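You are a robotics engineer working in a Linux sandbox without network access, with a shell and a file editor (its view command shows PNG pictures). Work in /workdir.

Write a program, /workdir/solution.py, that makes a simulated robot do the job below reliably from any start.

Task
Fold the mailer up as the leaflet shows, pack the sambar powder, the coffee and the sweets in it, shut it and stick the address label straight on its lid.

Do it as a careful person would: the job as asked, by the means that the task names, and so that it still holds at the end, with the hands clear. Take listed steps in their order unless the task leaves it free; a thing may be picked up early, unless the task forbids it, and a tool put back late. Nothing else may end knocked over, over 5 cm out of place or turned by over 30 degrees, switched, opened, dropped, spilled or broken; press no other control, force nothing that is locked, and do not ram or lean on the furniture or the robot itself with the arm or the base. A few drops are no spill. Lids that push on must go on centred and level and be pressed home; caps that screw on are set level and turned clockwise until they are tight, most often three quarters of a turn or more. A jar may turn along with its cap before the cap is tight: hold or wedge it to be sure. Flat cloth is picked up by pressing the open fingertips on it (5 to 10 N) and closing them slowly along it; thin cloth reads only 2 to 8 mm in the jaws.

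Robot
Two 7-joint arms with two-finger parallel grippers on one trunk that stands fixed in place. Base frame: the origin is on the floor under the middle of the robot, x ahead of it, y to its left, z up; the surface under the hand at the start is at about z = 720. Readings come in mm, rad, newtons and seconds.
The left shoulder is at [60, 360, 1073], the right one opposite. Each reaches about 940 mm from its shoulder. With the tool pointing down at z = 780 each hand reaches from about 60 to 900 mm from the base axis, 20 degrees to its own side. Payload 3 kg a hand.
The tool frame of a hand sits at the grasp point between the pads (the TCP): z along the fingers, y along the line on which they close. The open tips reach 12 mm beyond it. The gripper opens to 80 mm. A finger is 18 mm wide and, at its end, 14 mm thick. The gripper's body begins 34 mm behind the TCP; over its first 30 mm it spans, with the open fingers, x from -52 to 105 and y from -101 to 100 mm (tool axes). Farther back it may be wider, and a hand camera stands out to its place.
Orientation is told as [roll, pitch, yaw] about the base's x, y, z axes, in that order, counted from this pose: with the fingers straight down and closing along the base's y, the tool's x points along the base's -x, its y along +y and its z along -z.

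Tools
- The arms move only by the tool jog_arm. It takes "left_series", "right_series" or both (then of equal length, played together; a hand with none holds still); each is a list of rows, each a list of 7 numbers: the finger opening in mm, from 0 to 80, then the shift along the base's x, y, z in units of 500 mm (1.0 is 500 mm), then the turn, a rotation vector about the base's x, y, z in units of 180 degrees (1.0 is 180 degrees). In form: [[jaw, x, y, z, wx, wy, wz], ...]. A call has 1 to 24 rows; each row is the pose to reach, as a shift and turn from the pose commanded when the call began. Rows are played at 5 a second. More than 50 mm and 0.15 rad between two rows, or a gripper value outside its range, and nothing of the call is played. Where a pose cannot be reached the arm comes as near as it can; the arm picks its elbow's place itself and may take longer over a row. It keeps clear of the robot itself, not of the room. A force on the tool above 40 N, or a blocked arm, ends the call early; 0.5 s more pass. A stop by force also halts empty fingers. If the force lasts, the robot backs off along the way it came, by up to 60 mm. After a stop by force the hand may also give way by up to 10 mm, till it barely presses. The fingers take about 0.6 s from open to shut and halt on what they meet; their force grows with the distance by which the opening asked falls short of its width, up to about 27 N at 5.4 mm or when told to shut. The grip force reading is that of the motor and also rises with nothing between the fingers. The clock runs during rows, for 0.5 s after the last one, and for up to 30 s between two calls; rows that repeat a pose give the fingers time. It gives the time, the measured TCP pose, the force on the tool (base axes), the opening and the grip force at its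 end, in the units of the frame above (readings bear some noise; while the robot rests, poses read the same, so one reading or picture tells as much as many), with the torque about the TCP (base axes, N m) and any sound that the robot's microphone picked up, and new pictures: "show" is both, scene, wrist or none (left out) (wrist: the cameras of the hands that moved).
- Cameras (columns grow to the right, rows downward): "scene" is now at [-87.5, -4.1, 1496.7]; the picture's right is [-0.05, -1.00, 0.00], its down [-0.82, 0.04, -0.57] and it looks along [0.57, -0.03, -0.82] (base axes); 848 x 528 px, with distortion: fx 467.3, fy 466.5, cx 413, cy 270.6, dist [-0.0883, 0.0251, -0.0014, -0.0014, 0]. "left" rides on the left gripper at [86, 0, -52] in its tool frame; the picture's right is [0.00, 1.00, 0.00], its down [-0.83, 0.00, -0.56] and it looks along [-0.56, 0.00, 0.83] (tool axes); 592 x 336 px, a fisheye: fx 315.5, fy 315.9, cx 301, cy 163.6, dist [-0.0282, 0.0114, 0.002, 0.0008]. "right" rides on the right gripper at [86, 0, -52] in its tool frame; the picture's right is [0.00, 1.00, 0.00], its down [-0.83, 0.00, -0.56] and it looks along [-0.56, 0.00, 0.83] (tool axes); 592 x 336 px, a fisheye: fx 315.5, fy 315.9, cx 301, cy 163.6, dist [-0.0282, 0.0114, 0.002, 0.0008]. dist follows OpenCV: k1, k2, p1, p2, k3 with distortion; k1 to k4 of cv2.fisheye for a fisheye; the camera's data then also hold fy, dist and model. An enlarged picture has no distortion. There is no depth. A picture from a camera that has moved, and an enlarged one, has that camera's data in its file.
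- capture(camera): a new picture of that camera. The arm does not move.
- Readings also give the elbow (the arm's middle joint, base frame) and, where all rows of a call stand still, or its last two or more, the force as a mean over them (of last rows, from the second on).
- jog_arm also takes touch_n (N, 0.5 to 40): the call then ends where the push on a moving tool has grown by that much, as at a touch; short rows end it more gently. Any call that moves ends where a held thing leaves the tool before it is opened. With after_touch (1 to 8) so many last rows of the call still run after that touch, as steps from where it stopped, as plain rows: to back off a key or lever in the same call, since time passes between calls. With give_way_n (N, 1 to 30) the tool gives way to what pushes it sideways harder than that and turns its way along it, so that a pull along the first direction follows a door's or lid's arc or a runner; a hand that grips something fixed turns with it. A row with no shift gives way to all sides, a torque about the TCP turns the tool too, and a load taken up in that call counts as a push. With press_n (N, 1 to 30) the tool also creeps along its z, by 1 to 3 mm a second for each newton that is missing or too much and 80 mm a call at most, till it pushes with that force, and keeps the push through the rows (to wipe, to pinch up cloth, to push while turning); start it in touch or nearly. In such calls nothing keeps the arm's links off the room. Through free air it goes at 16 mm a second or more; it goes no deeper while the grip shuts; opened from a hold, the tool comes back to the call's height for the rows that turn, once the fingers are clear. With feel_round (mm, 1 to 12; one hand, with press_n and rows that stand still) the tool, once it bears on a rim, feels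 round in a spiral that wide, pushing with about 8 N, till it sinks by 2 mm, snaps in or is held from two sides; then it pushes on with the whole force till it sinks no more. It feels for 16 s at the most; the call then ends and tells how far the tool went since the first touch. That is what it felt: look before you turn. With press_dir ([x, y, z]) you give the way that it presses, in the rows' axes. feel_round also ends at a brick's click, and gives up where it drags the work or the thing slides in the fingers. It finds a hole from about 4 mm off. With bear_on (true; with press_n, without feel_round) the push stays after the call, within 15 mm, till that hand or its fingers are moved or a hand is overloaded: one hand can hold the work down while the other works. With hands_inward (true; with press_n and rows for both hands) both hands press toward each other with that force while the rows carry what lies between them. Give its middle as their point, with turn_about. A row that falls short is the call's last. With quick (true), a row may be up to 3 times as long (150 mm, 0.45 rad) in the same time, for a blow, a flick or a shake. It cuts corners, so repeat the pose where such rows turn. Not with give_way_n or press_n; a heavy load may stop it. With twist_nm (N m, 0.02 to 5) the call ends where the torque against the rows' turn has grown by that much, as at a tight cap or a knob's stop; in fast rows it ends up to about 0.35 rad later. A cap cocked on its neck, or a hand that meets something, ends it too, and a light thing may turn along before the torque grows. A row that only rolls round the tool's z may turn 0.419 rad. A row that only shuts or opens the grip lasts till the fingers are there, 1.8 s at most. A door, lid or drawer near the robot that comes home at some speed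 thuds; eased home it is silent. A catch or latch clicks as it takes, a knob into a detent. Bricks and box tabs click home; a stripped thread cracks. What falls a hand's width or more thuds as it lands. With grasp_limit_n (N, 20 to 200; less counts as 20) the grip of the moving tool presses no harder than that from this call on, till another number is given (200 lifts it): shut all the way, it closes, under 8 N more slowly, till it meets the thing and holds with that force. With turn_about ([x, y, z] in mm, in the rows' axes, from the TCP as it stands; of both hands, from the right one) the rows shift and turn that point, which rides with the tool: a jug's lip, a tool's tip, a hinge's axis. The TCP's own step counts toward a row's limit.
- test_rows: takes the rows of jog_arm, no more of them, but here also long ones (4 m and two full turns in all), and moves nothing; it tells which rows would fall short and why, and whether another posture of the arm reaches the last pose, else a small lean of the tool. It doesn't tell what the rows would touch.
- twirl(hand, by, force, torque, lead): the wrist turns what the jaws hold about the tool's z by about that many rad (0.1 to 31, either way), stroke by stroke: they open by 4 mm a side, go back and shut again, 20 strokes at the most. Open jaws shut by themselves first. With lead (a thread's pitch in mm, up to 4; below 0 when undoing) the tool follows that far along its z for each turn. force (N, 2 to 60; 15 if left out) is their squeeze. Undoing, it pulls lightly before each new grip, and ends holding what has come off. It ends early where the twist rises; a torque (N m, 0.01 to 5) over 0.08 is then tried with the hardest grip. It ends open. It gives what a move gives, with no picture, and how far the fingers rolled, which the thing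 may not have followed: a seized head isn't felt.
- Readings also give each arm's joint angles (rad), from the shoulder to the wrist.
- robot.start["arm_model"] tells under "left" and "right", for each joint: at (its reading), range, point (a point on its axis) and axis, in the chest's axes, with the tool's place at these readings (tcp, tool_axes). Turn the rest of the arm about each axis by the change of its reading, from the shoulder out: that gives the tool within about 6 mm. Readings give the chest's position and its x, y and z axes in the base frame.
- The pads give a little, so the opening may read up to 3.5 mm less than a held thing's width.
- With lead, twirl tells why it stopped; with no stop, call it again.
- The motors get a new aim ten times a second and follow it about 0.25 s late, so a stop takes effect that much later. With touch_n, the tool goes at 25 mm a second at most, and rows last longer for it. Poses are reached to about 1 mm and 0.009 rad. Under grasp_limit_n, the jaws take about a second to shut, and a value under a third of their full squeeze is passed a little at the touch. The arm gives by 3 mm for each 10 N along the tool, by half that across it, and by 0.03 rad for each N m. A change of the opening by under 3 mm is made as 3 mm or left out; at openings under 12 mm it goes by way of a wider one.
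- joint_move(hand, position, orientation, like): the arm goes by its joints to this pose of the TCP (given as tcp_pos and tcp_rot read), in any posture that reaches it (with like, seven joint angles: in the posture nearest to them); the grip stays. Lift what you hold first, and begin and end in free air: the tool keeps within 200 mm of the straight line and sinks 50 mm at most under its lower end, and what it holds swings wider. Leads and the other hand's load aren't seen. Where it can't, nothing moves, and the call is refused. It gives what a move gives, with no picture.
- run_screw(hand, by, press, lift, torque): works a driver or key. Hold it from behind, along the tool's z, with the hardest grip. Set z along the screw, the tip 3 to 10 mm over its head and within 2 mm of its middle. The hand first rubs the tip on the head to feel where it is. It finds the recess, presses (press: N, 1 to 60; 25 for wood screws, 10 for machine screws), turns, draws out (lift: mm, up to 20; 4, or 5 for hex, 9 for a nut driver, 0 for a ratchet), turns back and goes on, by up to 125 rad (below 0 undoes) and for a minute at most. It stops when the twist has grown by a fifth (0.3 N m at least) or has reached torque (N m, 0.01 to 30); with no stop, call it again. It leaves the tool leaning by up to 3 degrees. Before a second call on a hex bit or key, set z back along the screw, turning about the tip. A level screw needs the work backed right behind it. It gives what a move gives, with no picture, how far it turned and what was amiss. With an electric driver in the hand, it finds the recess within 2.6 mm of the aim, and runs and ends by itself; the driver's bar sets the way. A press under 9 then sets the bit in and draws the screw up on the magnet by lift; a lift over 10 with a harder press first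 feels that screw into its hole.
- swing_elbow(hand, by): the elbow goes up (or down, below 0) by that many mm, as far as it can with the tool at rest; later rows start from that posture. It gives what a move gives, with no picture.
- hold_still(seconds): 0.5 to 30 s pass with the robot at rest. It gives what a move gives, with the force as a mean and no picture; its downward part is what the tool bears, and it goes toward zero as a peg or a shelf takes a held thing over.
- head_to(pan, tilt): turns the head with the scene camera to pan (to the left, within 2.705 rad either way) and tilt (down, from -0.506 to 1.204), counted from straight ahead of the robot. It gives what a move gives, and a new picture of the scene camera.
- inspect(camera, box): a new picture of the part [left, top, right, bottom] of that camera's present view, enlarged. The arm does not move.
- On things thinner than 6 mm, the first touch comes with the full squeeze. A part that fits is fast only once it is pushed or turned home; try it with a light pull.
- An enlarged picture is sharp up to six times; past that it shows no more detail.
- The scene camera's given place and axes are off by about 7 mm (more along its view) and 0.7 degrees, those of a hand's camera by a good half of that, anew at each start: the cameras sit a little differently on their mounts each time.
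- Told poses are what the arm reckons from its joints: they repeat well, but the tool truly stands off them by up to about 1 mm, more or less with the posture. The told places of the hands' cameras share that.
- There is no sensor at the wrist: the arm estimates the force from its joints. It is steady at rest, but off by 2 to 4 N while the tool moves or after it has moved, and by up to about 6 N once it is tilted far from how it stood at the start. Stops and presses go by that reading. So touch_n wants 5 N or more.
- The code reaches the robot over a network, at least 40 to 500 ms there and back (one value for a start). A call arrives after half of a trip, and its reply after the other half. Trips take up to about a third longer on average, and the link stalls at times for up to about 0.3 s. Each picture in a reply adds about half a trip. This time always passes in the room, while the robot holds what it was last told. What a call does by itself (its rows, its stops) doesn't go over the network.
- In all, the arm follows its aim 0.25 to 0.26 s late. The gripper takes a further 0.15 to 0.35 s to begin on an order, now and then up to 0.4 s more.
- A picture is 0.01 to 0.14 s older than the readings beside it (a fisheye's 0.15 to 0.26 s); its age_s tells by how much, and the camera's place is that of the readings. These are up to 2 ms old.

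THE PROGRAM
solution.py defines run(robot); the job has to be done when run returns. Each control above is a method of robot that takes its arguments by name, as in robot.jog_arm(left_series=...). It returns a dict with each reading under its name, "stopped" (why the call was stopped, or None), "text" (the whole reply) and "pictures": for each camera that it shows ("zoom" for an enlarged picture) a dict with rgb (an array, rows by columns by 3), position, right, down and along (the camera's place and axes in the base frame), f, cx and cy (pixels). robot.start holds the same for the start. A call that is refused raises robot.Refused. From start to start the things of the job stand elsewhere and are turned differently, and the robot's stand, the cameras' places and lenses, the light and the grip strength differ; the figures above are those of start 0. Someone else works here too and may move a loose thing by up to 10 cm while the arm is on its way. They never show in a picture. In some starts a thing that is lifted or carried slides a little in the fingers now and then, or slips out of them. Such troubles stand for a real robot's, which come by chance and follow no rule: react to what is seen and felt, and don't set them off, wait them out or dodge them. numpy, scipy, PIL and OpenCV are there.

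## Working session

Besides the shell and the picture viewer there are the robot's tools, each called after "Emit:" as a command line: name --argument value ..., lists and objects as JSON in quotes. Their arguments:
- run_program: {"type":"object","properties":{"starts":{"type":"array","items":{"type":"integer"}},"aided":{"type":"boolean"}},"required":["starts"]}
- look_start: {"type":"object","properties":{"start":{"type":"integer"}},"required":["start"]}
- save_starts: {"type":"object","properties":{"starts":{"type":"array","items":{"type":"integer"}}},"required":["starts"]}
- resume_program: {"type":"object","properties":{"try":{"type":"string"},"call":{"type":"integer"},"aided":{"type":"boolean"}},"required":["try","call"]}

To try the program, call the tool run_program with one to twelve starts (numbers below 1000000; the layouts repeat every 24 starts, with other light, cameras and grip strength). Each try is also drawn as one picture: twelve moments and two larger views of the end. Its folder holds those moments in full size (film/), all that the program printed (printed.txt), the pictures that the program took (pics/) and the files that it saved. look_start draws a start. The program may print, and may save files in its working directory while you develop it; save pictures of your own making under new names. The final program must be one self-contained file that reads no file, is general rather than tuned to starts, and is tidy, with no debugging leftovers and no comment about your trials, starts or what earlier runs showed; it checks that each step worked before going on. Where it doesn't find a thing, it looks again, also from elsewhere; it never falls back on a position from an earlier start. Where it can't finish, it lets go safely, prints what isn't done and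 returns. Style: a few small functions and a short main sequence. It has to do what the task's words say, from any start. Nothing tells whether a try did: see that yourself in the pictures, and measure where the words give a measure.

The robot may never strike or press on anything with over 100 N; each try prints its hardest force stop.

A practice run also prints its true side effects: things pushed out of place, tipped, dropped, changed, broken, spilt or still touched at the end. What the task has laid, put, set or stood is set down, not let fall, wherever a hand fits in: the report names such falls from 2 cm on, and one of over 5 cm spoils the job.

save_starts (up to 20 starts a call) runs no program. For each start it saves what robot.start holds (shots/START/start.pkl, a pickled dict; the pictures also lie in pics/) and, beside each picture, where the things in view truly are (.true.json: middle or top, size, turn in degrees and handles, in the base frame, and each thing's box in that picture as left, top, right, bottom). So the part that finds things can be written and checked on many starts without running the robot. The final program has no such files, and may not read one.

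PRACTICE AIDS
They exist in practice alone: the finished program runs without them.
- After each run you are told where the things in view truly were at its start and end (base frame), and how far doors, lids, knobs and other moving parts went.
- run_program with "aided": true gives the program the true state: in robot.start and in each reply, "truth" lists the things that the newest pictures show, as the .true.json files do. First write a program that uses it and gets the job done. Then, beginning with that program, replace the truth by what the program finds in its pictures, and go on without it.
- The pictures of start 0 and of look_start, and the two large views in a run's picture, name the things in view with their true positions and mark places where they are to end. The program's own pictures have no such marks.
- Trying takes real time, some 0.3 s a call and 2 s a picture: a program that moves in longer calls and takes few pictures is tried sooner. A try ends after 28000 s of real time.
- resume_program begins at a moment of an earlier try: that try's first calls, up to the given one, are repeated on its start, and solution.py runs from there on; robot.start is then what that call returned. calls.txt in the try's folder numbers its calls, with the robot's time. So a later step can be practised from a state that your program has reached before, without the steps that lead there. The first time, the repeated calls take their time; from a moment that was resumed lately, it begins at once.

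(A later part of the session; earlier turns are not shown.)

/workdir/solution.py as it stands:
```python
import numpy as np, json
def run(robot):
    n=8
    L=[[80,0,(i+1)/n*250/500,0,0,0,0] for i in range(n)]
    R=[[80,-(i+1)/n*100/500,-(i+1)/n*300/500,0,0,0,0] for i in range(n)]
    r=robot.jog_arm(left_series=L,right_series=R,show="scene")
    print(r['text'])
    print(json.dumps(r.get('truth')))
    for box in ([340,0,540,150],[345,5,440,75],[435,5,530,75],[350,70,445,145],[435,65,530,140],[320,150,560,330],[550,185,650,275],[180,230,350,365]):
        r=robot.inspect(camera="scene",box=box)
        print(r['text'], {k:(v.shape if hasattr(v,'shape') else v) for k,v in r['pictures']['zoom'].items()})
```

```bash
cd /workdir; ls -R runs/002_start0; cat runs/002_start0/calls.txt | cut -c1-300; head -c 2500 runs/002_start0/printed.txt
```

```text
runs/002_start0:
calls.txt
film
film.png
pics
printed.txt
solution.py

runs/002_start0/film:
00_0s.png
01_0s.png
02_0s.png
03_2s.png
04_2s.png
05_2s.png
06_2s.png
07_2s.png
08_2s.png
09_6s.png
10_6s.png
11_6s.png

runs/002_start0/pics:
000_left.json
000_left.png
000_right.json
000_right.png
000_scene.json
000_scene.png
001_scene.json
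001_scene.png
002_zoom.json
002_zoom.png
003_zoom.json
003_zoom.png
004_zoom.json
004_zoom.png
005_zoom.json
005_zoom.png
006_zoom.json
006_zoom.png
007_zoom.json
007_zoom.png
008_zoom.json
008_zoom.png
009_zoom.json
009_zoom.png
1 2.3 s jog_arm
2 2.7 s inspect
3 3.1 s inspect
4 3.6 s inspect
5 4.0 s inspect
6 4.4 s inspect
7 4.8 s inspect
8 5.3 s inspect
9 5.7 s inspect
t: 2.3
left_tcp_pos: [552.6, 476.4, 990.1]
left_tcp_rot: [-0.002, 0.001, 0.0]
left_force: [2.2, 0.8, -1.0]
left_moment: [-0.38, 0.13, -0.23]
left_finger_gap: 79.9
left_finger_force: 0.0
left_joint angles: [-0.082, -0.019, -0.152, 2.316, -0.002, 0.846, -0.232]
left_elbow: [134.0, 379.2, 1391.1]
right_tcp_pos: [562.5, -518.6, 1017.1]
right_tcp_rot: [0.003, -0.001, 0.003]
right_force: [0.8, 1.0, 1.3]
right_moment: [0.04, 0.23, 0.1]
right_finger_gap: 79.9
right_finger_force: 0.1
right_joint angles: [-0.147, -0.002, -0.161, 2.217, 0.003, 0.923, -0.312]
right_elbow: [138.0, -384.9, 1389.0]
left joints allow a turn about the tool's z of: [3.316, -2.269]
right joints allow a turn about the tool's z of: [2.269, -3.316]
chest position: [0.2, 0.2, 1072.9]
chest axes: [[1.0, 0.0, -0.0001], [0.0, 1.0, 0.0], [0.0001, 0.0, 1.0]]
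head pan, tilt: [-0.052, 0.963]
[{"name": "mailer", "centre": [494.0, -84.0, 721.0], "size": [186.0, 108.0, 3.0], "yaw": -129.0, "tilt": 0, "foot_top_z": [720.0, 723.0]}, {"name": "sambar powder", "centre": [461.0, 183.0, 738.0], "size": [76.0, 44.0, 18.0], "yaw": 35.0, "tilt": 0, "foot_top_z": [729.0, 747.0]}, {"name": "mailer inside", "top": [497.0, -86.0, 723.0], "size": [142.0, 81.0], "yaw": -129.0}, {"name": "coffee", "centre": [407.0, 249.0, 738.0], "size": [76.0, 44.0, 18.0], "yaw": 39.0, "tilt": 0, "foot_top_z": [729.0, 747.0]}, {"name": "sweets", "centre": [354.0, 315.0, 738.0], "size": [76.0, 44.0, 18.0], "yaw": 43.0, "tilt": 0, "foot_top_z": [729.0, 747.0]}, {"name": "address label", "centre": [454.0, -413.0, 795.0], "size": [60.0, 85.0, 0.0], "yaw": -104.0, "tilt": 0, "foot_top_z": [794.0, 796.0]}, {"name": "label feeder", "centre": [494.0, -423.0, 757.0], "size": [120.0, 118.0, 75.0], "yaw": -104.0, "tilt": 0, "foot_top_z": [720.0, 795.0]}, {"name": "parcel goods board", "centre": [407.0, 249.0, 724.0], "size": [130.0, 270.0, 9.0], "yaw": 39.0, "tilt": 0, "foot_top_z": [720.0, 729.0]}, {"name": "mailer right lid wing", "centre": [562.0, -278.0, 721.0], "handles": [[552.0, -304.0, 721.0]], "moves": "turns", "axis": [-0.78, 0.63, 0.0], "pivot": [577.0, -257.0, 721.0], "now": 0.0, "shut_open": [90.0, 0.0]}, {"name": "mailer right back ear", "centre": [489.0, -227.0, 721.0], "handles": [[475.0, -238.0, 721.0]], "moves": "turns", "axis": [-0.78, 0.63, 0.0], "pivot": [506.0, -210.0, 721.0], "now": 0.0, "shut_open": [90.0, 0.0]}, {"name": "mailer tuck flap", "centre": [694.0, -247.0, 721.0], "handles": [[712.0, -262.0, 721.0]], "moves": "tu
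```

```bash
cd /workdir; python3 -c "
from PIL import Image
m=Image.new('RGB',(848*2,527*2))
for i in range(4):
    m.paste(Image.open(f'runs/002_start0/pics/00{i+3}_zoom.png'),((i%2)*848,(i//2)*527))
m.save('v/a.png')
m=Image.new('RGB',(848*2,527*2))
for i,k in enumerate([2,7,8,9]):
    m.paste(Image.open(f'runs/002_start0/pics/00{k}_zoom.png'),((i%2)*848,(i//2)*527))
m.save('v/b.png')
"
```

```text
(no output)
```

View /workdir/v/a.png

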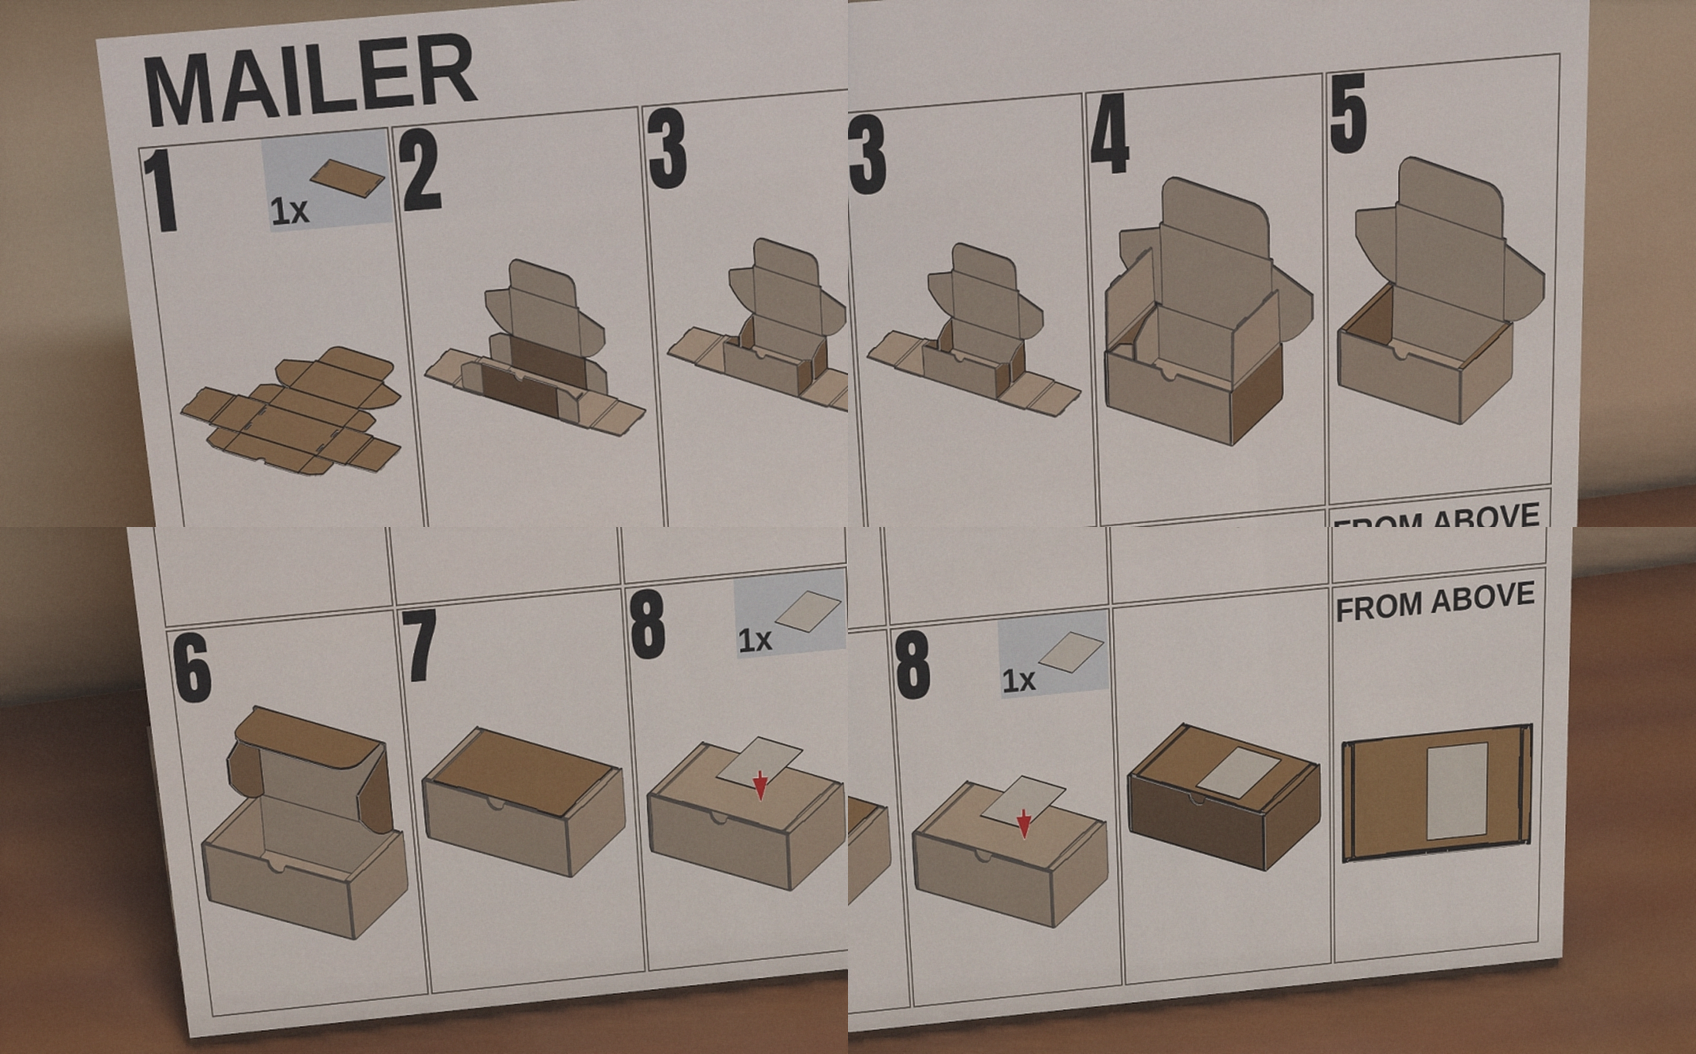

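View /workdir/v/b.png

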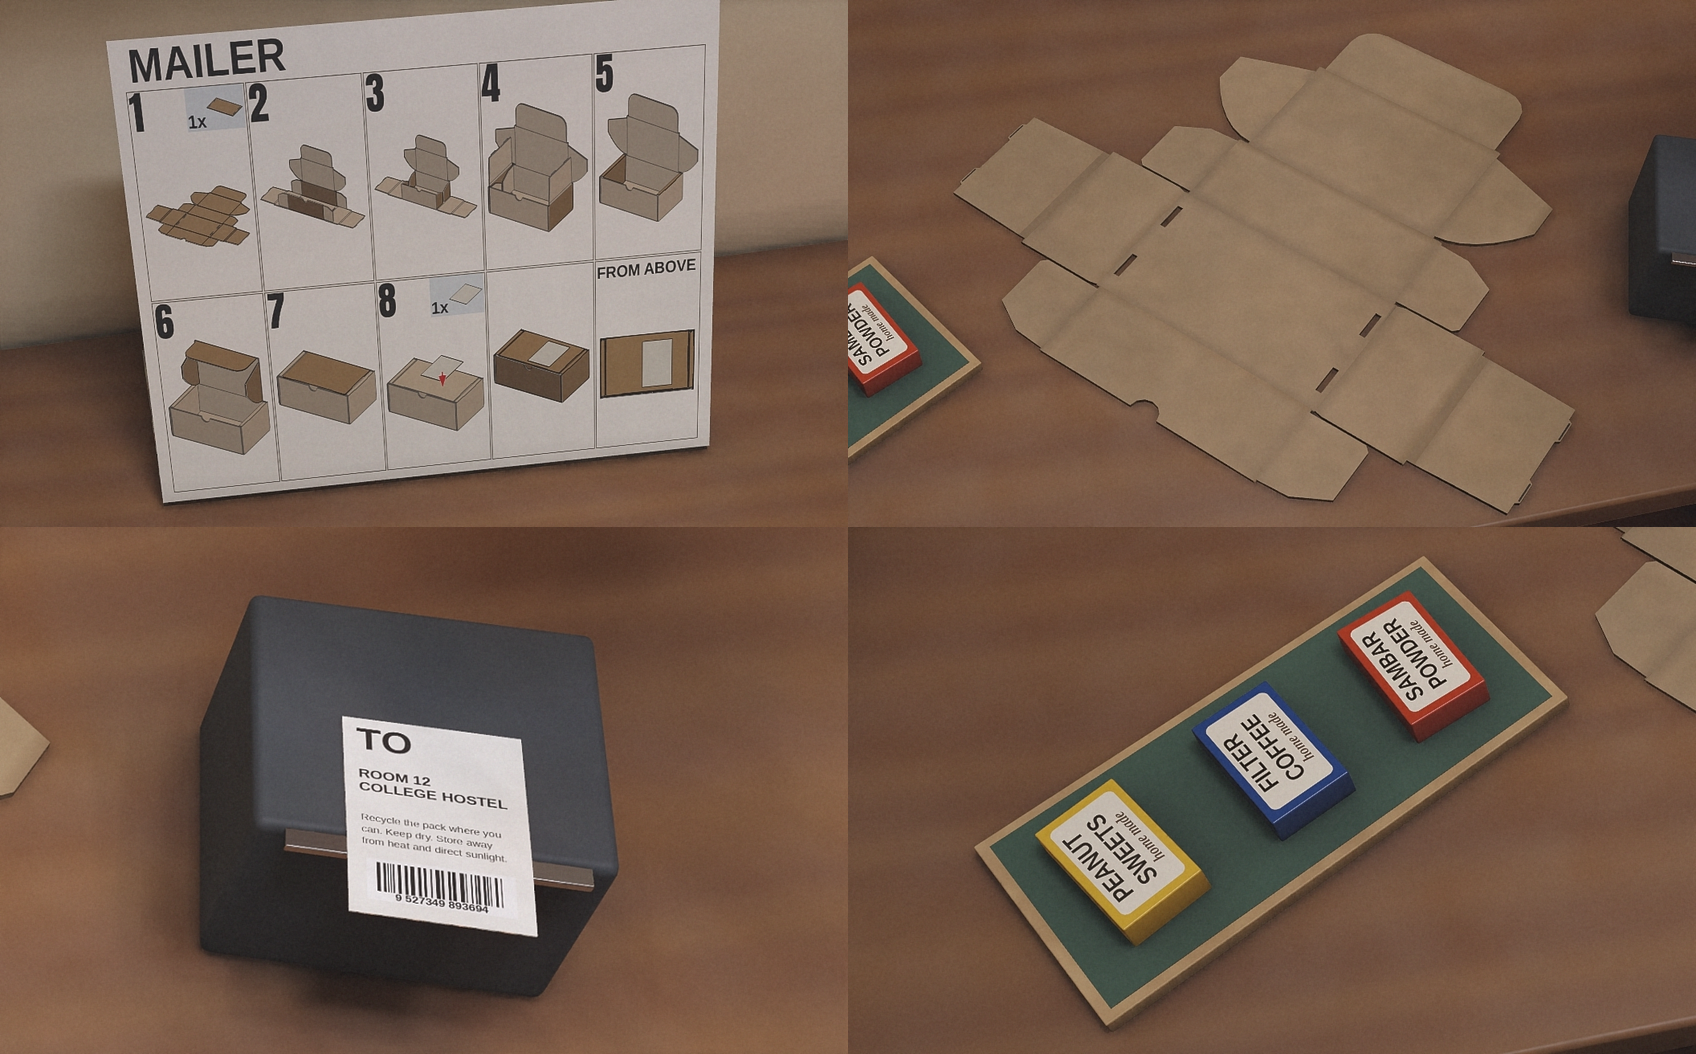

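View /workdir/runs/002_start0/film.png

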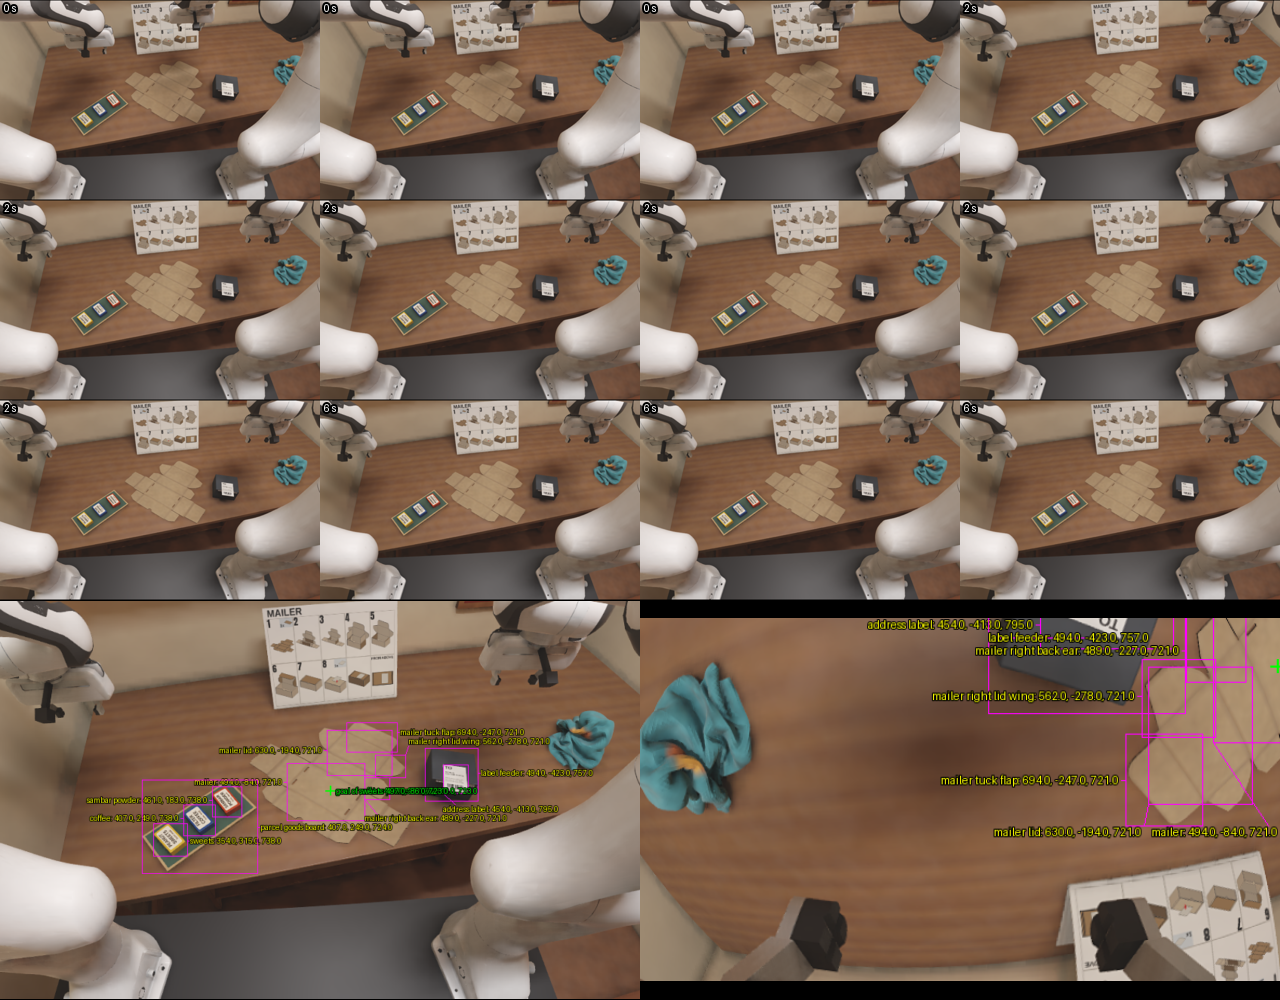

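```bash
cd /workdir; cat > tools.py <<'EOF'
import numpy as np, json, cv2, glob, os
from PIL import Image
def load(path):
    d=json.load(open(path.replace('.png','.json')))
    d={k:(np.array(v,float) if isinstance(v,list) else v) for k,v in d.items()}
    d['rgb']=np.array(Image.open(path).convert('RGB'))
    return d
def project(pic,P):
    P=np.asarray(P,float)-pic['position']
    x,y,z=P@pic['right'],P@pic['down'],P@pic['along']
    z=np.maximum(z,1e-6)
    x,y=x/z,y/z
    m=pic.get('model')
    if m=='fisheye':
        r=np.hypot(x,y)+1e-12; t=np.arctan(r); k=pic['dist']
        s=t*(1+k[0]*t**2+k[1]*t**4+k[2]*t**6+k[3]*t**8)/r
        x,y=x*s,y*s
    elif m is not None and 'dist' in pic:
        k1,k2,p1,p2,k3=pic['dist']; r2=x*x+y*y; s=1+k1*r2+k2*r2**2+k3*r2**3
        x,y=x*s+2*p1*x*y+p2*(r2+2*x*x), y*s+p1*(r2+2*y*y)+2*p2*x*y
    return np.stack([pic['f']*x+pic['cx'],pic.get('fy',pic['f'])*y+pic['cy']],-1)
def ortho(pic,o,yaw,ur,vr,z,s=2):
    u=np.arange(ur[0],ur[1],1/s); v=np.arange(vr[1],vr[0],-1/s)
    U,V=np.meshgrid(u,v); c,sn=np.cos(yaw),np.sin(yaw)
    P=np.stack([o[0]+c*U-sn*V,o[1]+sn*U+c*V,np.full_like(U,z)],-1)
    q=project(pic,P).astype(np.float32)
    return cv2.remap(pic['rgb'],q[...,0],q[...,1],cv2.INTER_CUBIC)
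def grid(img,ur,vr,s,step=20):
    img=img.copy(); ov=img.copy()
    for u in range(int(np.ceil(ur[0]/step))*step,int(ur[1]),step):
        x=int((u-ur[0])*s); cv2.line(ov,(x,0),(x,img.shape[0]),(0,255,255),1); cv2.putText(img,str(u),(x+1,10),0,0.35,(255,255,0),1); cv2.putText(ov,str(u),(x+1,10),0,0.35,(255,255,0),1)
    for v in range(int(np.ceil(vr[0]/step))*step,int(vr[1]),step):
        y=int((vr[1]-v)*s); cv2.line(ov,(0,y),(img.shape[1],y),(0,255,255),1); cv2.putText(img,str(v),(0,y-1),0,0.35,(255,255,0),1); cv2.putText(ov,str(v),(0,y-1),0,0.35,(255,255,0),1)
    return cv2.addWeighted(img,0.75,ov,0.25,0)
def lastrun():
    return sorted(glob.glob('/workdir/runs/*'),key=os.path.getmtime)[-1]
def montage(paths,out,cols=2,w=None):
    ims=[Image.open(p).convert('RGB') for p in paths]
    from PIL import ImageDraw
    if w: ims=[i.resize((w,int(i.height*w/i.width)),Image.LANCZOS) for i in ims]
    W=max(i.width for i in ims);H=max(i.height for i in ims)
    rows=(len(ims)+cols-1)//cols
    m=Image.new('RGB',(W*cols,H*rows))
    for k,i in enumerate(ims):
        ImageDraw.Draw(i).text((3,3),os.path.basename(paths[k])[:-4],fill=(255,255,0))
        m.paste(i,((k%cols)*W,(k//cols)*H))
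    m.save(out)
EOF
python3 -c "
from tools import *
p=load('runs/002_start0/pics/007_zoom.png')
ur=(-260,260);vr=(-150,310)
im=ortho(p,(494,-84),np.radians(-129),ur,vr,723,2.5)
Image.fromarray(grid(im,ur,vr,2.5)).save('v/a.png')
"
```

```text
(no output)
```

View /workdir/v/a.png

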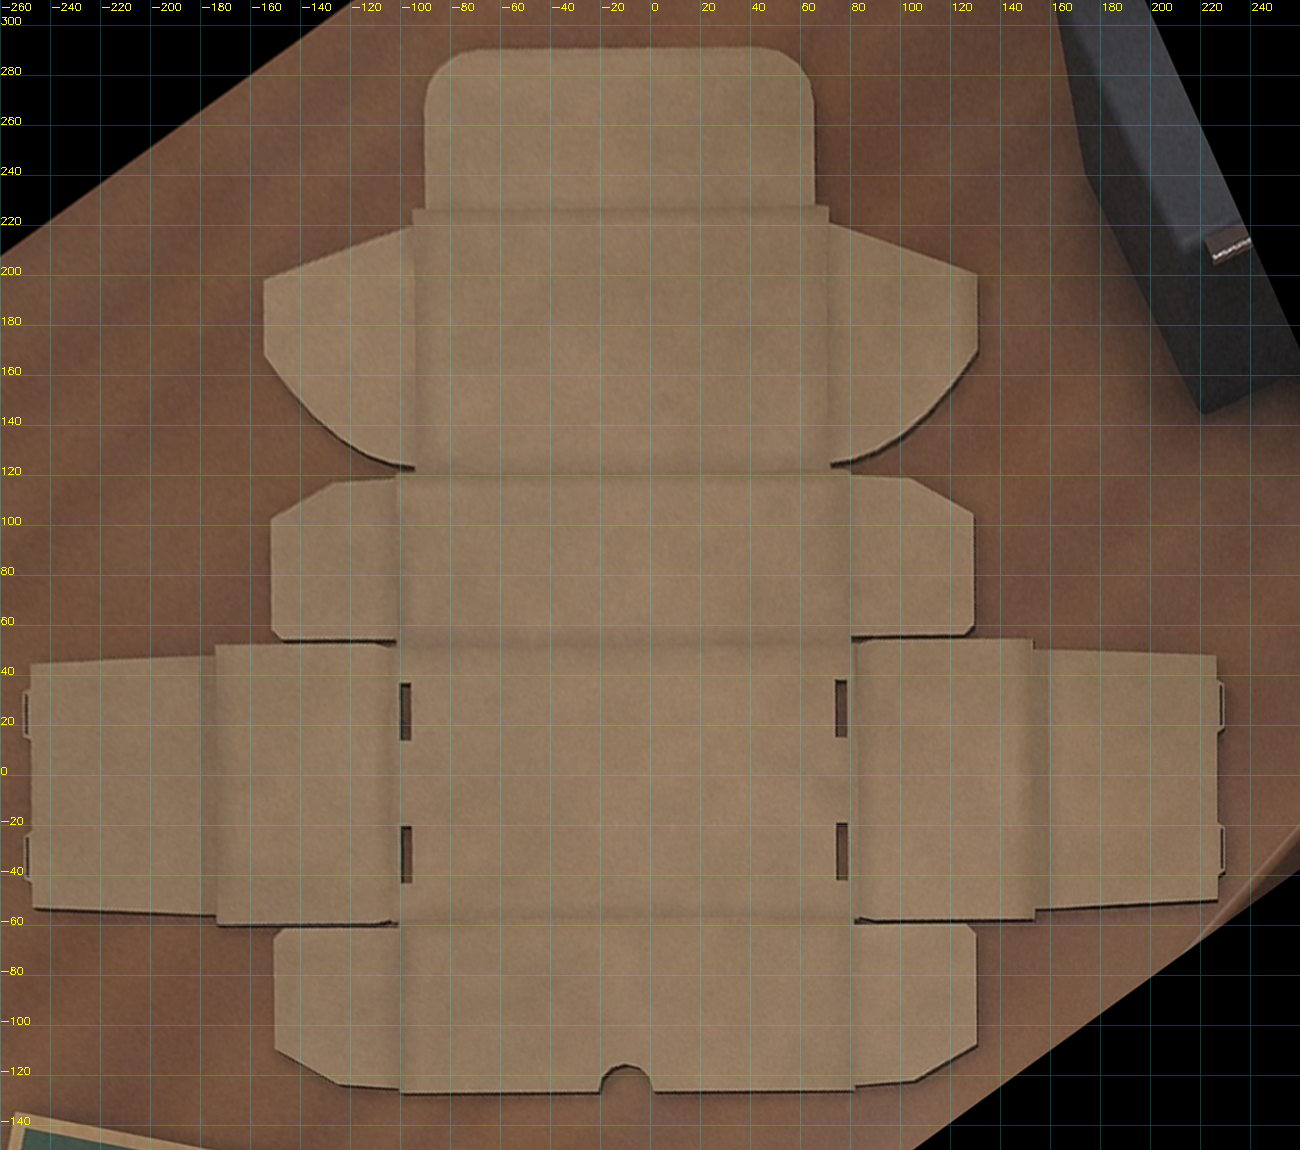

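```bash
cd /workdir; cat > lib0.py <<'EOF'
import numpy as np, json, cv2
from scipy.spatial.transform import Rotation as Rot
DOWN=np.diag([-1.,1.,-1.])
def unit(a):
    a=np.asarray(a,float); return a/np.linalg.norm(a)
def axes(z,x):
    z=unit(z); x=np.asarray(x,float); x=unit(x-z*(x@z)); return np.column_stack([x,np.cross(z,x),z])
def rot(axis,deg): return Rot.from_rotvec(unit(axis)*np.radians(deg)).as_matrix()
class Frame:
    def __init__(s,x,y,yaw,z=720.):
        s.o=np.array([x,y,z],float); s.yaw=yaw; s.R=rot([0,0,1],yaw)
    def p(s,*q): return s.o+s.R@np.array(q if len(q)==3 else q[0],float)
    def inv(s,p): return s.R.T@(np.asarray(p,float)-s.o)
class Bot:
    def __init__(s,robot):
        s.r=robot; s.last=robot.start; s.cmd={}; s.n=0; s.M=None; s.verbose=True; s.parts={}
        for h in('left','right'):
            s.sync(h); s.cmd[h][2]=float(np.clip(s.last[h+'_finger_gap'],0,80))
    def pose(s,h):
        return np.array(s.last[h+'_tcp_pos'],float),Rot.from_euler('xyz',s.last[h+'_tcp_rot']).as_matrix()@DOWN
    def sync(s,h):
        p,R=s.pose(h); j=s.cmd[h][2] if h in s.cmd else 80; s.cmd[h]=[p,R,j]
    def note(s,r):
        s.n+=1
        if 'left_tcp_pos' in r: s.last=r
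        for t in r.get('truth') or []: s.parts[t['name']]=t
        return r
    def rep(s,tag,hands=('left','right')):
        o=f"[{s.n}] {tag}: t={s.last['t']}"
        for h in hands:
            p,R=s.pose(h); f=np.array(s.last[h+'_force'])
            e=p-s.cmd[h][0]
            if s.M: p=s.M.inv(p); f=s.M.R.T@f; e=s.M.R.T@e
            ea=np.degrees(Rot.from_matrix(R@s.cmd[h][1].T).magnitude())
            o+=f" |{h[0]} p{np.round(p,1).tolist()} e{np.round(e,1).tolist()},{ea:.1f} F{np.round(f,1).tolist()} g{s.last[h+'_finger_gap']}"
        if s.last.get('stopped'): o+=' STOP '+str(s.last['stopped'])
        std=('t:','left_','right_','left joints','right joints','chest','head')
        extra=[l for l in s.last['text'].split('\n') if not l.startswith(std)]
        if extra: o+=' || '+' / '.join(extra)
        print(o)
    def go(s,left=None,right=None,step=40.,turn=0.14,tag='',**kw):
        """left/right: lists of (p,R,jaw) waypoints, None entries keep the value; equal length if both"""
        paths={h:(w if isinstance(w,list) else [w]) for h,w in(('left',left),('right',right)) if w is not None}
        n=max(len(w) for w in paths.values())
        cur={h:list(s.cmd[h]) for h in paths}; rows={h:[] for h in paths}
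        for i in range(n):
            tgt={}; k=1
            for h,w in paths.items():
                t=list(w[min(i,len(w)-1)])+[None]*3
                t=[cur[h][j] if t[j] is None else t[j] for j in range(3)]; t[0]=np.asarray(t[0],float); tgt[h]=t
                a=Rot.from_matrix(t[1]@cur[h][1].T).magnitude()
                k=max(k,int(np.ceil(np.linalg.norm(t[0]-cur[h][0])/step-1e-6)),int(np.ceil(a/turn-1e-6)))
            for h,t in tgt.items():
                rv=Rot.from_matrix(t[1]@cur[h][1].T).as_rotvec()
                for j in range(1,k+1):
                    f=j/k
                    rows[h].append([cur[h][0]+f*(t[0]-cur[h][0]),Rot.from_rotvec(rv*f).as_matrix()@cur[h][1],cur[h][2]+f*(t[2]-cur[h][2])])
                cur[h]=t
        N=len(next(iter(rows.values()))); per=int(np.ceil(N/np.ceil(N/21)))
        show=kw.pop('show',None)
        for a in range(0,N,per):
            args={}
            for h in rows:
                p0,R0,_=s.cmd[h]
                args[h+'_series']=[[float(np.clip(j,0,80)),*map(float,(p-p0)/500),*map(float,Rot.from_matrix(R@R0.T).as_rotvec()/np.pi)] for p,R,j in rows[h][a:a+per]]
            if show and a+per>=N: args['show']=show
            r=s.note(s.r.jog_arm(**args,**kw))
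            for h in rows:
                s.cmd[h]=list(rows[h][a:a+per][-1])
            if r['stopped']:
                for h in rows: s.sync(h)
                break
        if s.verbose: s.rep(tag,list(rows))
        return r
    def zoom(s,P,half=60,cam='scene'):
        pic=s.r.start['pictures'][cam] if cam not in getattr(s,'pics',{}) else s.pics[cam]
        d=np.asarray(P,float)-pic['position']; z=d@pic['along']
        c=np.array([pic['f']*(d@pic['right'])/z+pic['cx'],pic['f']*(d@pic['down'])/z+pic['cy']])
        box=[max(0,c[0]-half*1.6),max(0,c[1]-half),min(848,c[0]+half*1.6),min(528,c[1]+half)]
        r=s.note(s.r.inspect(camera=cam,box=[int(b) for b in box])); s.angles(r); return r
    def shot(s,cam='scene'):
        r=s.note(s.r.capture(camera=cam)); s.angles(r); return r
    def angles(s,r):
        T=r.get('truth') or []
        o=[f"{t['name'][7:]}={t['now']}" for t in T if 'now' in t]
        o+=[f"{t['name']} {t['centre']} yaw {t['yaw']} tilt {t['tilt']}" for t in T if t['name'] in('mailer',)]
        print(f'   [{s.n}] truth:',', '.join(o))
def truth_frame(r):
    t=[t for t in r['truth'] if t['name']=='mailer'][0]
    return Frame(t['centre'][0],t['centre'][1],t['yaw'])
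EOF
cat > e1.py <<'EOF'
def run(robot):
    b=Bot(robot)
    # left camera looks at the right gripper from several sides
    Lp=np.array([520,130,1000.]); LR=axes([0.0,-1,-0.7],[0,0,1])
    b.go(right=([520,-150,950.],DOWN,80))
    b.go(left=([520,200,1000.],DOWN@rot([0,0,1],-90),80))
    print(b.pose('left'))
    b.go(left=([520,80,930.],axes([0,-1,0.5],[0,0,1]),80))
    b.shot('left')
    b.go(right=(None,rot([0,0,1],90)@DOWN,80))
    b.shot('left')
    b.note(robot.inspect(camera='left',box=[200,60,400,240]))
    b.go(right=(None,None,0))
    b.note(robot.inspect(camera='left',box=[200,60,400,240]))
    b.shot('scene')
EOF
cat lib0.py e1.py > solution.py
```

```text
(no output)
```

Emit:
run_program --starts '[5]' --aided true

```text
start 5: the program ran to its end; ended at 15 s after 10 calls; force stops 0; side effects: none; picture: runs/003_start5/film.png
truly, at the start (base frame, mm): mailer middle [489.0, -22.0, 721.0], turned -83.0 degrees; sambar powder middle [494.0, 397.0, 738.0], turned -135.0 degrees; mailer inside top [493.0, -22.0, 723.0], turned -83.0 degrees; coffee middle [558.0, 342.0, 738.0], turned -131.0 degrees; sweets middle [623.0, 287.0, 738.0], turned -127.0 degrees; address label middle [505.0, -467.0, 795.0], turned -46.0 degrees; mailer left inner wall middle [464.0, 179.0, 721.0], turned to 0.0 degrees (shut 90.0, open 0.0); mailer left wall top middle [468.0, 142.0, 721.0], turned to 0.0 degrees (shut 90.0, open 0.0); parcel goods board middle [558.0, 342.0, 724.0], turned -131.0 degrees; mailer left outer wall middle [473.0, 105.0, 721.0], turned to -0.0 degrees (shut 90.0, open 0.0); mailer left front ear middle [389.0, 80.0, 721.0], turned to -0.0 degrees (shut 90.0, open 0.0); mailer left back ear middle [561.0, 102.0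, 721.0], turned to 0.0 degrees (shut 90.0, open 0.0); mailer right lid wing middle [677.0, -107.0, 721.0], turned to 0.0 degrees (shut 90.0, open 0.0); mailer right back ear middle [590.0, -124.0, 721.0], turned to 0.0 degrees (shut 90.0, open 0.0); mailer right inner wall middle [515.0, -224.0, 721.0], turned to 0.0 degrees (shut 90.0, open 0.0); mailer right wall top middle [510.0, -187.0, 721.0], turned to 0.0 degrees (shut 90.0, open 0.0)
truly, at the end (base frame, mm): mailer middle [489.0, -22.0, 721.0], turned -83.0 degrees; sambar powder middle [494.0, 397.0, 738.0], turned -135.0 degrees; mailer inside top [493.0, -22.0, 723.0], turned -83.0 degrees; coffee middle [558.0, 342.0, 738.0], turned -131.0 degrees; address label middle [505.0, -467.0, 795.0], turned -46.0 degrees; mailer left back ear middle [561.0, 102.0, 721.0], turned to 0.0 degrees (shut 90.0, open 0.0); mailer left outer wall middle [473.0, 105.0, 721.0], turned to -0.0 degrees (shut 90.0, open 0.0); mailer left wall top middle [468.0, 142.0, 721.0], turned to 0.0 degrees (shut 90.0, open 0.0); mailer right outer wall middle [505.0, -149.0, 721.0], turned to -0.0 degrees (shut 90.0, open 0.0); mailer right wall top middle [510.0, -187.0, 721.0], turned to 0.0 degrees (shut 90.0, open 0.0); mailer back wall middle [577.0, -11.0, 721.0], turned to -0.0 degrees (shut 90.0, open 0.0); mailer left inner wall middle [464.0, 179.0, 721.0], turned to 0.0 degrees (shut 90.0, open 0.0); mailer right back ear middle [590.0, -124.0, 721.0], turned to 0.0 degrees (shut 90.0, open 0.0); mailer right inner wall middle [515.0, -224.0, 721.0], turned to 0.0 degrees (shut 90.0, open 0.0); mailer left front ear middle [389.0, 80.0, 721.0], turned to -0.0 degrees (shut 90.0, open 0.0); mailer left lid wing middle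 [650.0, 106.0, 721.0], turned to 0.0 degrees (shut 90.0, open 0.0)
truly, parts that move: mailer left inner wall turns from 90 (shut) to 0 (open) degrees: 0 at the start, 0 to 0 on the way, 0 at the end; mailer left wall top turns from 90 (shut) to 0 (open) degrees: 0 at the start, 0 to 0 on the way, 0 at the end; mailer left outer wall turns from 90 (shut) to 0 (open) degrees: -0 at the start, -0 to -0 on the way, -0 at the end; mailer left front ear turns from 90 (shut) to 0 (open) degrees: -0 at the start, -0 to -0 on the way, -0 at the end; mailer left back ear turns from 90 (shut) to 0 (open) degrees: 0 at the start, 0 to 0 on the way, 0 at the end; mailer right lid wing turns from 90 (shut) to 0 (open) degrees: 0 at the start, 0 to 0 on the way, 0 at the end; mailer right back ear turns from 90 (shut) to 0 (open) degrees: 0 at the start, 0 to 0 on the way, 0 at the end; mailer right inner wall turns from 90 (shut) to 0 (open) degrees: 0 at the start, 0 to 0 on the way, 0 at the end
[1] : t=1.6 |r p[520.0, -150.1, 949.8] e[0.0, -0.1, -0.2],0.3 F[1.2, -1.0, -0.7] g80.1
[2] : t=4.7 |l p[519.8, 200.6, 1000.4] e[-0.2, 0.6, 0.4],0.3 F[-0.1, 1.1, -0.3] g80.1
(array([ 519.8,  200.6, 1000.4]), array([[ 3.20365331e-03, -9.99994868e-01,  9.61098876e-06],
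       [-9.99990368e-01, -3.20366772e-03, -2.99998010e-03],
       [ 2.99999550e-03,  0.00000000e+00, -9.99995500e-01]]))
[3] : t=8.5 |l p[519.8, 80.5, 930.4] e[-0.2, 0.5, 0.4],0.2 F[5.3, -3.4, 3.0] g80.1
   [4] truth: left back ear=0.0, left outer wall=-0.0, left wall top=0.0, right outer wall=-0.0, right wall top=0.0, back wall=-0.0, left inner wall=0.0, right inner wall=0.0, right back ear=0.0, left front ear=-0.0, mailer [489.0, -22.0, 721.0] yaw -83.0 tilt 0
[5] : t=11.8 |r p[520.0, -149.3, 949.8] e[0.0, 0.7, -0.2],0.1 F[0.4, -0.7, -0.1] g80.1
   [6] truth: left back ear=0.0, left outer wall=-0.0, left wall top=0.0, right outer wall=-0.0, right wall top=0.0, back wall=-0.0, left inner wall=0.0, right back ear=0.0, right inner wall=0.0, left front ear=-0.0, mailer [489.0, -22.0, 721.0] yaw -83.0 tilt 0
[8] : t=14.0 |r p[520.0, -149.3, 949.8] e[0.0, 0.7, -0.2],0.2 F[0.5, -0.8, 0.0] g0.0
   [10] truth: left back ear=0.0, left outer wall=-0.0, left wall top=0.0, right outer wall=-0.0, right wall top=0.0, back wall=-0.0, left inner wall=0.0, right back ear=0.0, right inner wall=0.0, left front ear=-0.0, mailer [489.0, -22.0, 721.0] yaw -83.0 tilt 0
```

```bash
cd /workdir; cat > mv.py <<'EOF'
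import sys
from tools import *
import argparse
a=argparse.ArgumentParser(); a.add_argument('sel',nargs='*'); a.add_argument('-r'); a.add_argument('-c',type=int,default=3); a.add_argument('-w',type=int,default=560); a.add_argument('-o',default='v/a.png'); a.add_argument('-f',action='store_true')
a=a.parse_args()
r=glob.glob('/workdir/runs/'+a.r+'*')[0] if a.r else lastrun()
P=sorted(glob.glob(r+('/film/*.png' if a.f else '/pics/*.png')))
if not a.f: P=[p for p in P if not os.path.basename(p).startswith('000')]
if a.sel:
    Q=[]
    for s in a.sel:
        if ':' in s:
            lo,hi=[int(x) if x else None for x in s.split(':')]; Q+=P[lo:hi]
        else: Q+=[p for p in P if s in os.path.basename(p)]
    P=Q
print(r,[os.path.basename(p) for p in P]); montage(P,a.o,min(a.c,len(P)),a.w)
EOF
python3 mv.py
```

```text
/workdir/runs/003_start5 ['005_left.png', '007_left.png', '008_zoom.png', '011_zoom.png', '012_scene.png']
```

View /workdir/v/a.png

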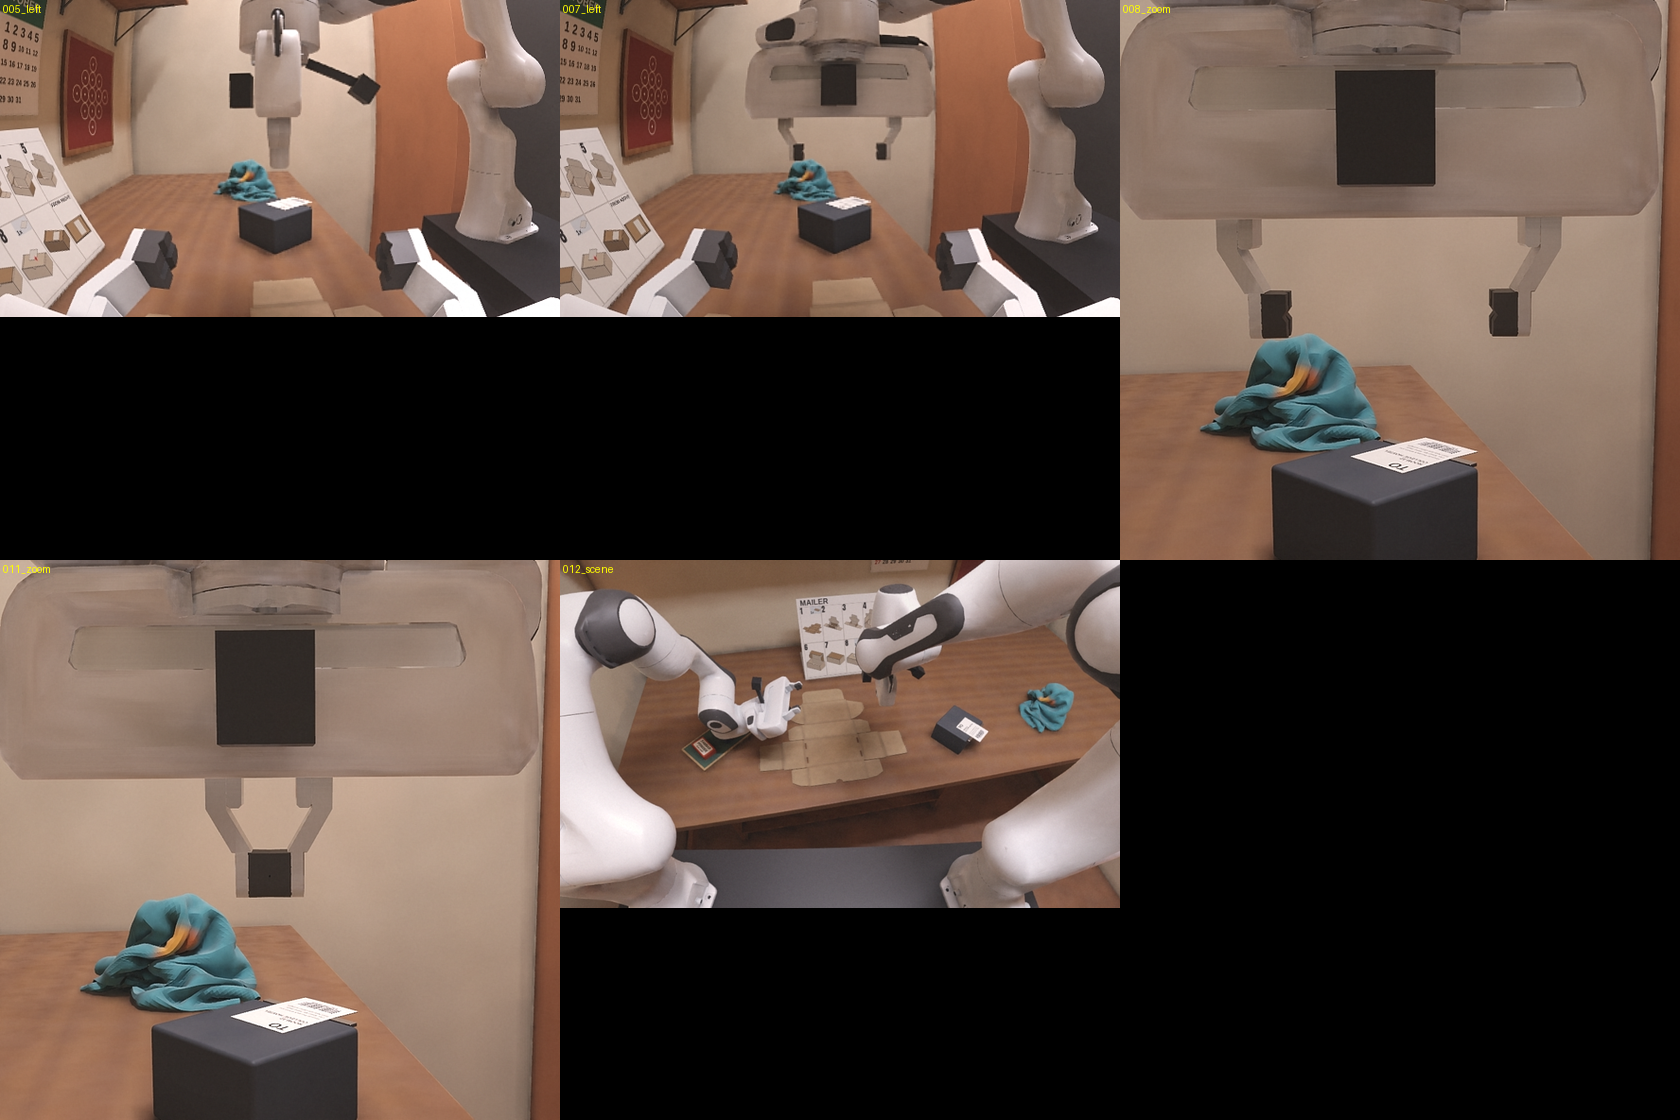

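```bash
cd /workdir; python3 -c "
from tools import *
def side(p,ur,vr,s):
    u=np.arange(ur[0],ur[1],1/s); v=np.arange(vr[1],vr[0],-1/s)
    U,V=np.meshgrid(u,v)
    P=np.stack([520-U,np.full_like(U,-150.),949.8+V],-1)
    q=project(p,P).astype(np.float32)
    return grid(cv2.remap(p['rgb'],q[...,0],q[...,1],cv2.INTER_CUBIC),ur,vr,s,10)
R='runs/003_start5/pics/'
a=side(load(R+'005_left.png'),(-80,140),(-30,170),3.5)
b=side(load(R+'011_zoom.png'),(-110,110),(-30,170),3.5)
Image.fromarray(np.hstack([a,b])).save('v/a.png')
"
```

```text
(no output)
```

View /workdir/v/a.png

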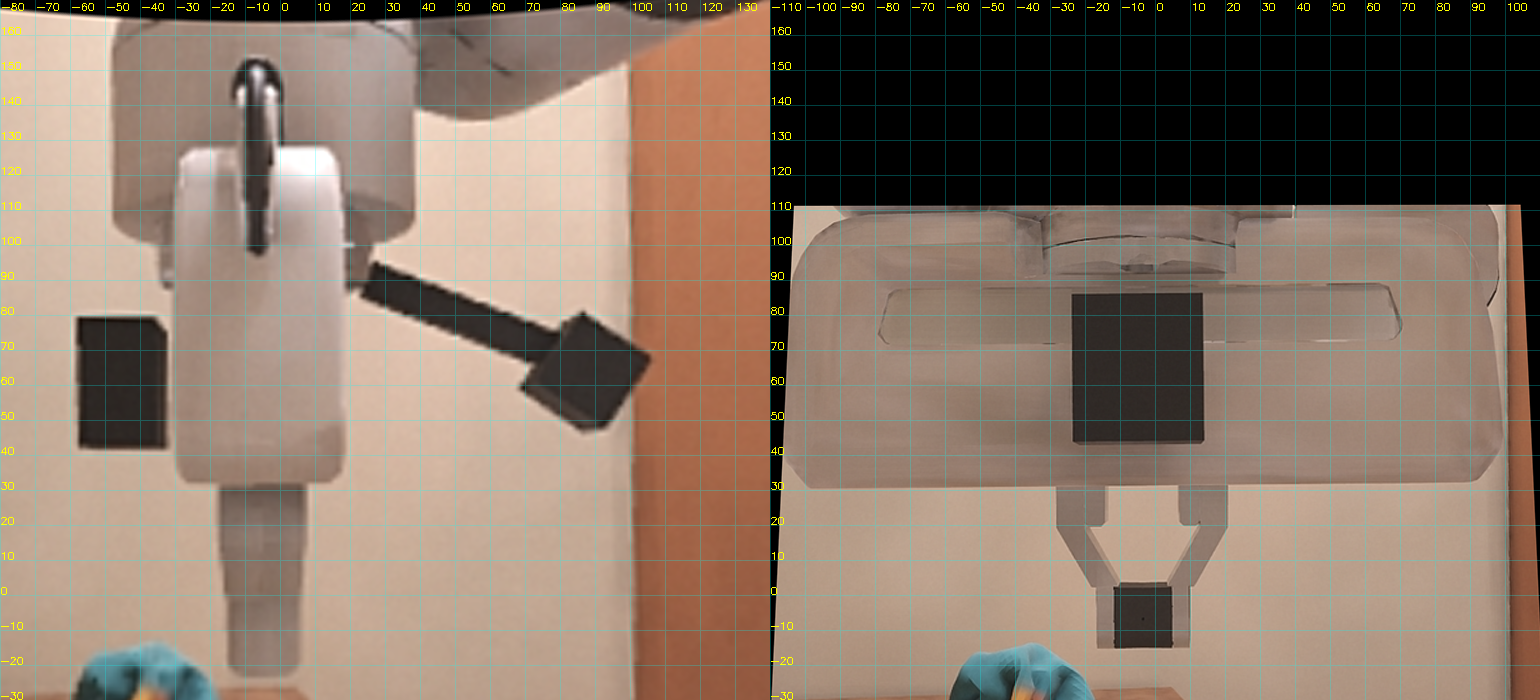

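```bash
cd /workdir; cat > e2.py <<'EOF'
def run(robot):
    b=Bot(robot); M=b.M=truth_frame(robot.start)
    def T(u,v,z,R=None,j=None):  # fingertip centre in mailer frame
        R=M.R@R
        return (M.p(u,v,z)-12*R[:,2],R,j)
    RL=axes([0,0,-1],[0,-1,0])
    RR=axes([0,0,-1],[1,0,0])
    b.go(left=T(-20,0,30,RL,0),right=T(255,0,30,RR,0))
    b.go(left=T(-20,0,10,RL,0),right=T(255,0,8,RR,0))
    b.go(left=T(-20,0,-5,RL,0),touch_n=6,step=2,tag='touch base')
    b.go(right=T(255,0,-5,RR,0),touch_n=6,step=2,tag='touch table')
    b.go(left=T(-20,0,-2,RL,0),tag='press')
    for z in (3,1.5,1,0.5,0,-0.5,-1,0.5):
        b.go(right=T(255,0,z,RR,0),tag=f'z{z}')
    for u in (249,247,246,245,244):
        b.go(right=T(u,0,0.5,RR,0),tag=f'u{u}')
    b.zoom(M.p(200,0,0),40)
    for z in (3,6,10):
        b.go(right=T(244-z*z/134,0,z,RR,0),tag=f'z{z}')
        b.zoom(M.p(200,0,0),40)
    b.shot('right')
EOF
cat lib0.py e2.py > solution.py
```

```text
(no output)
```

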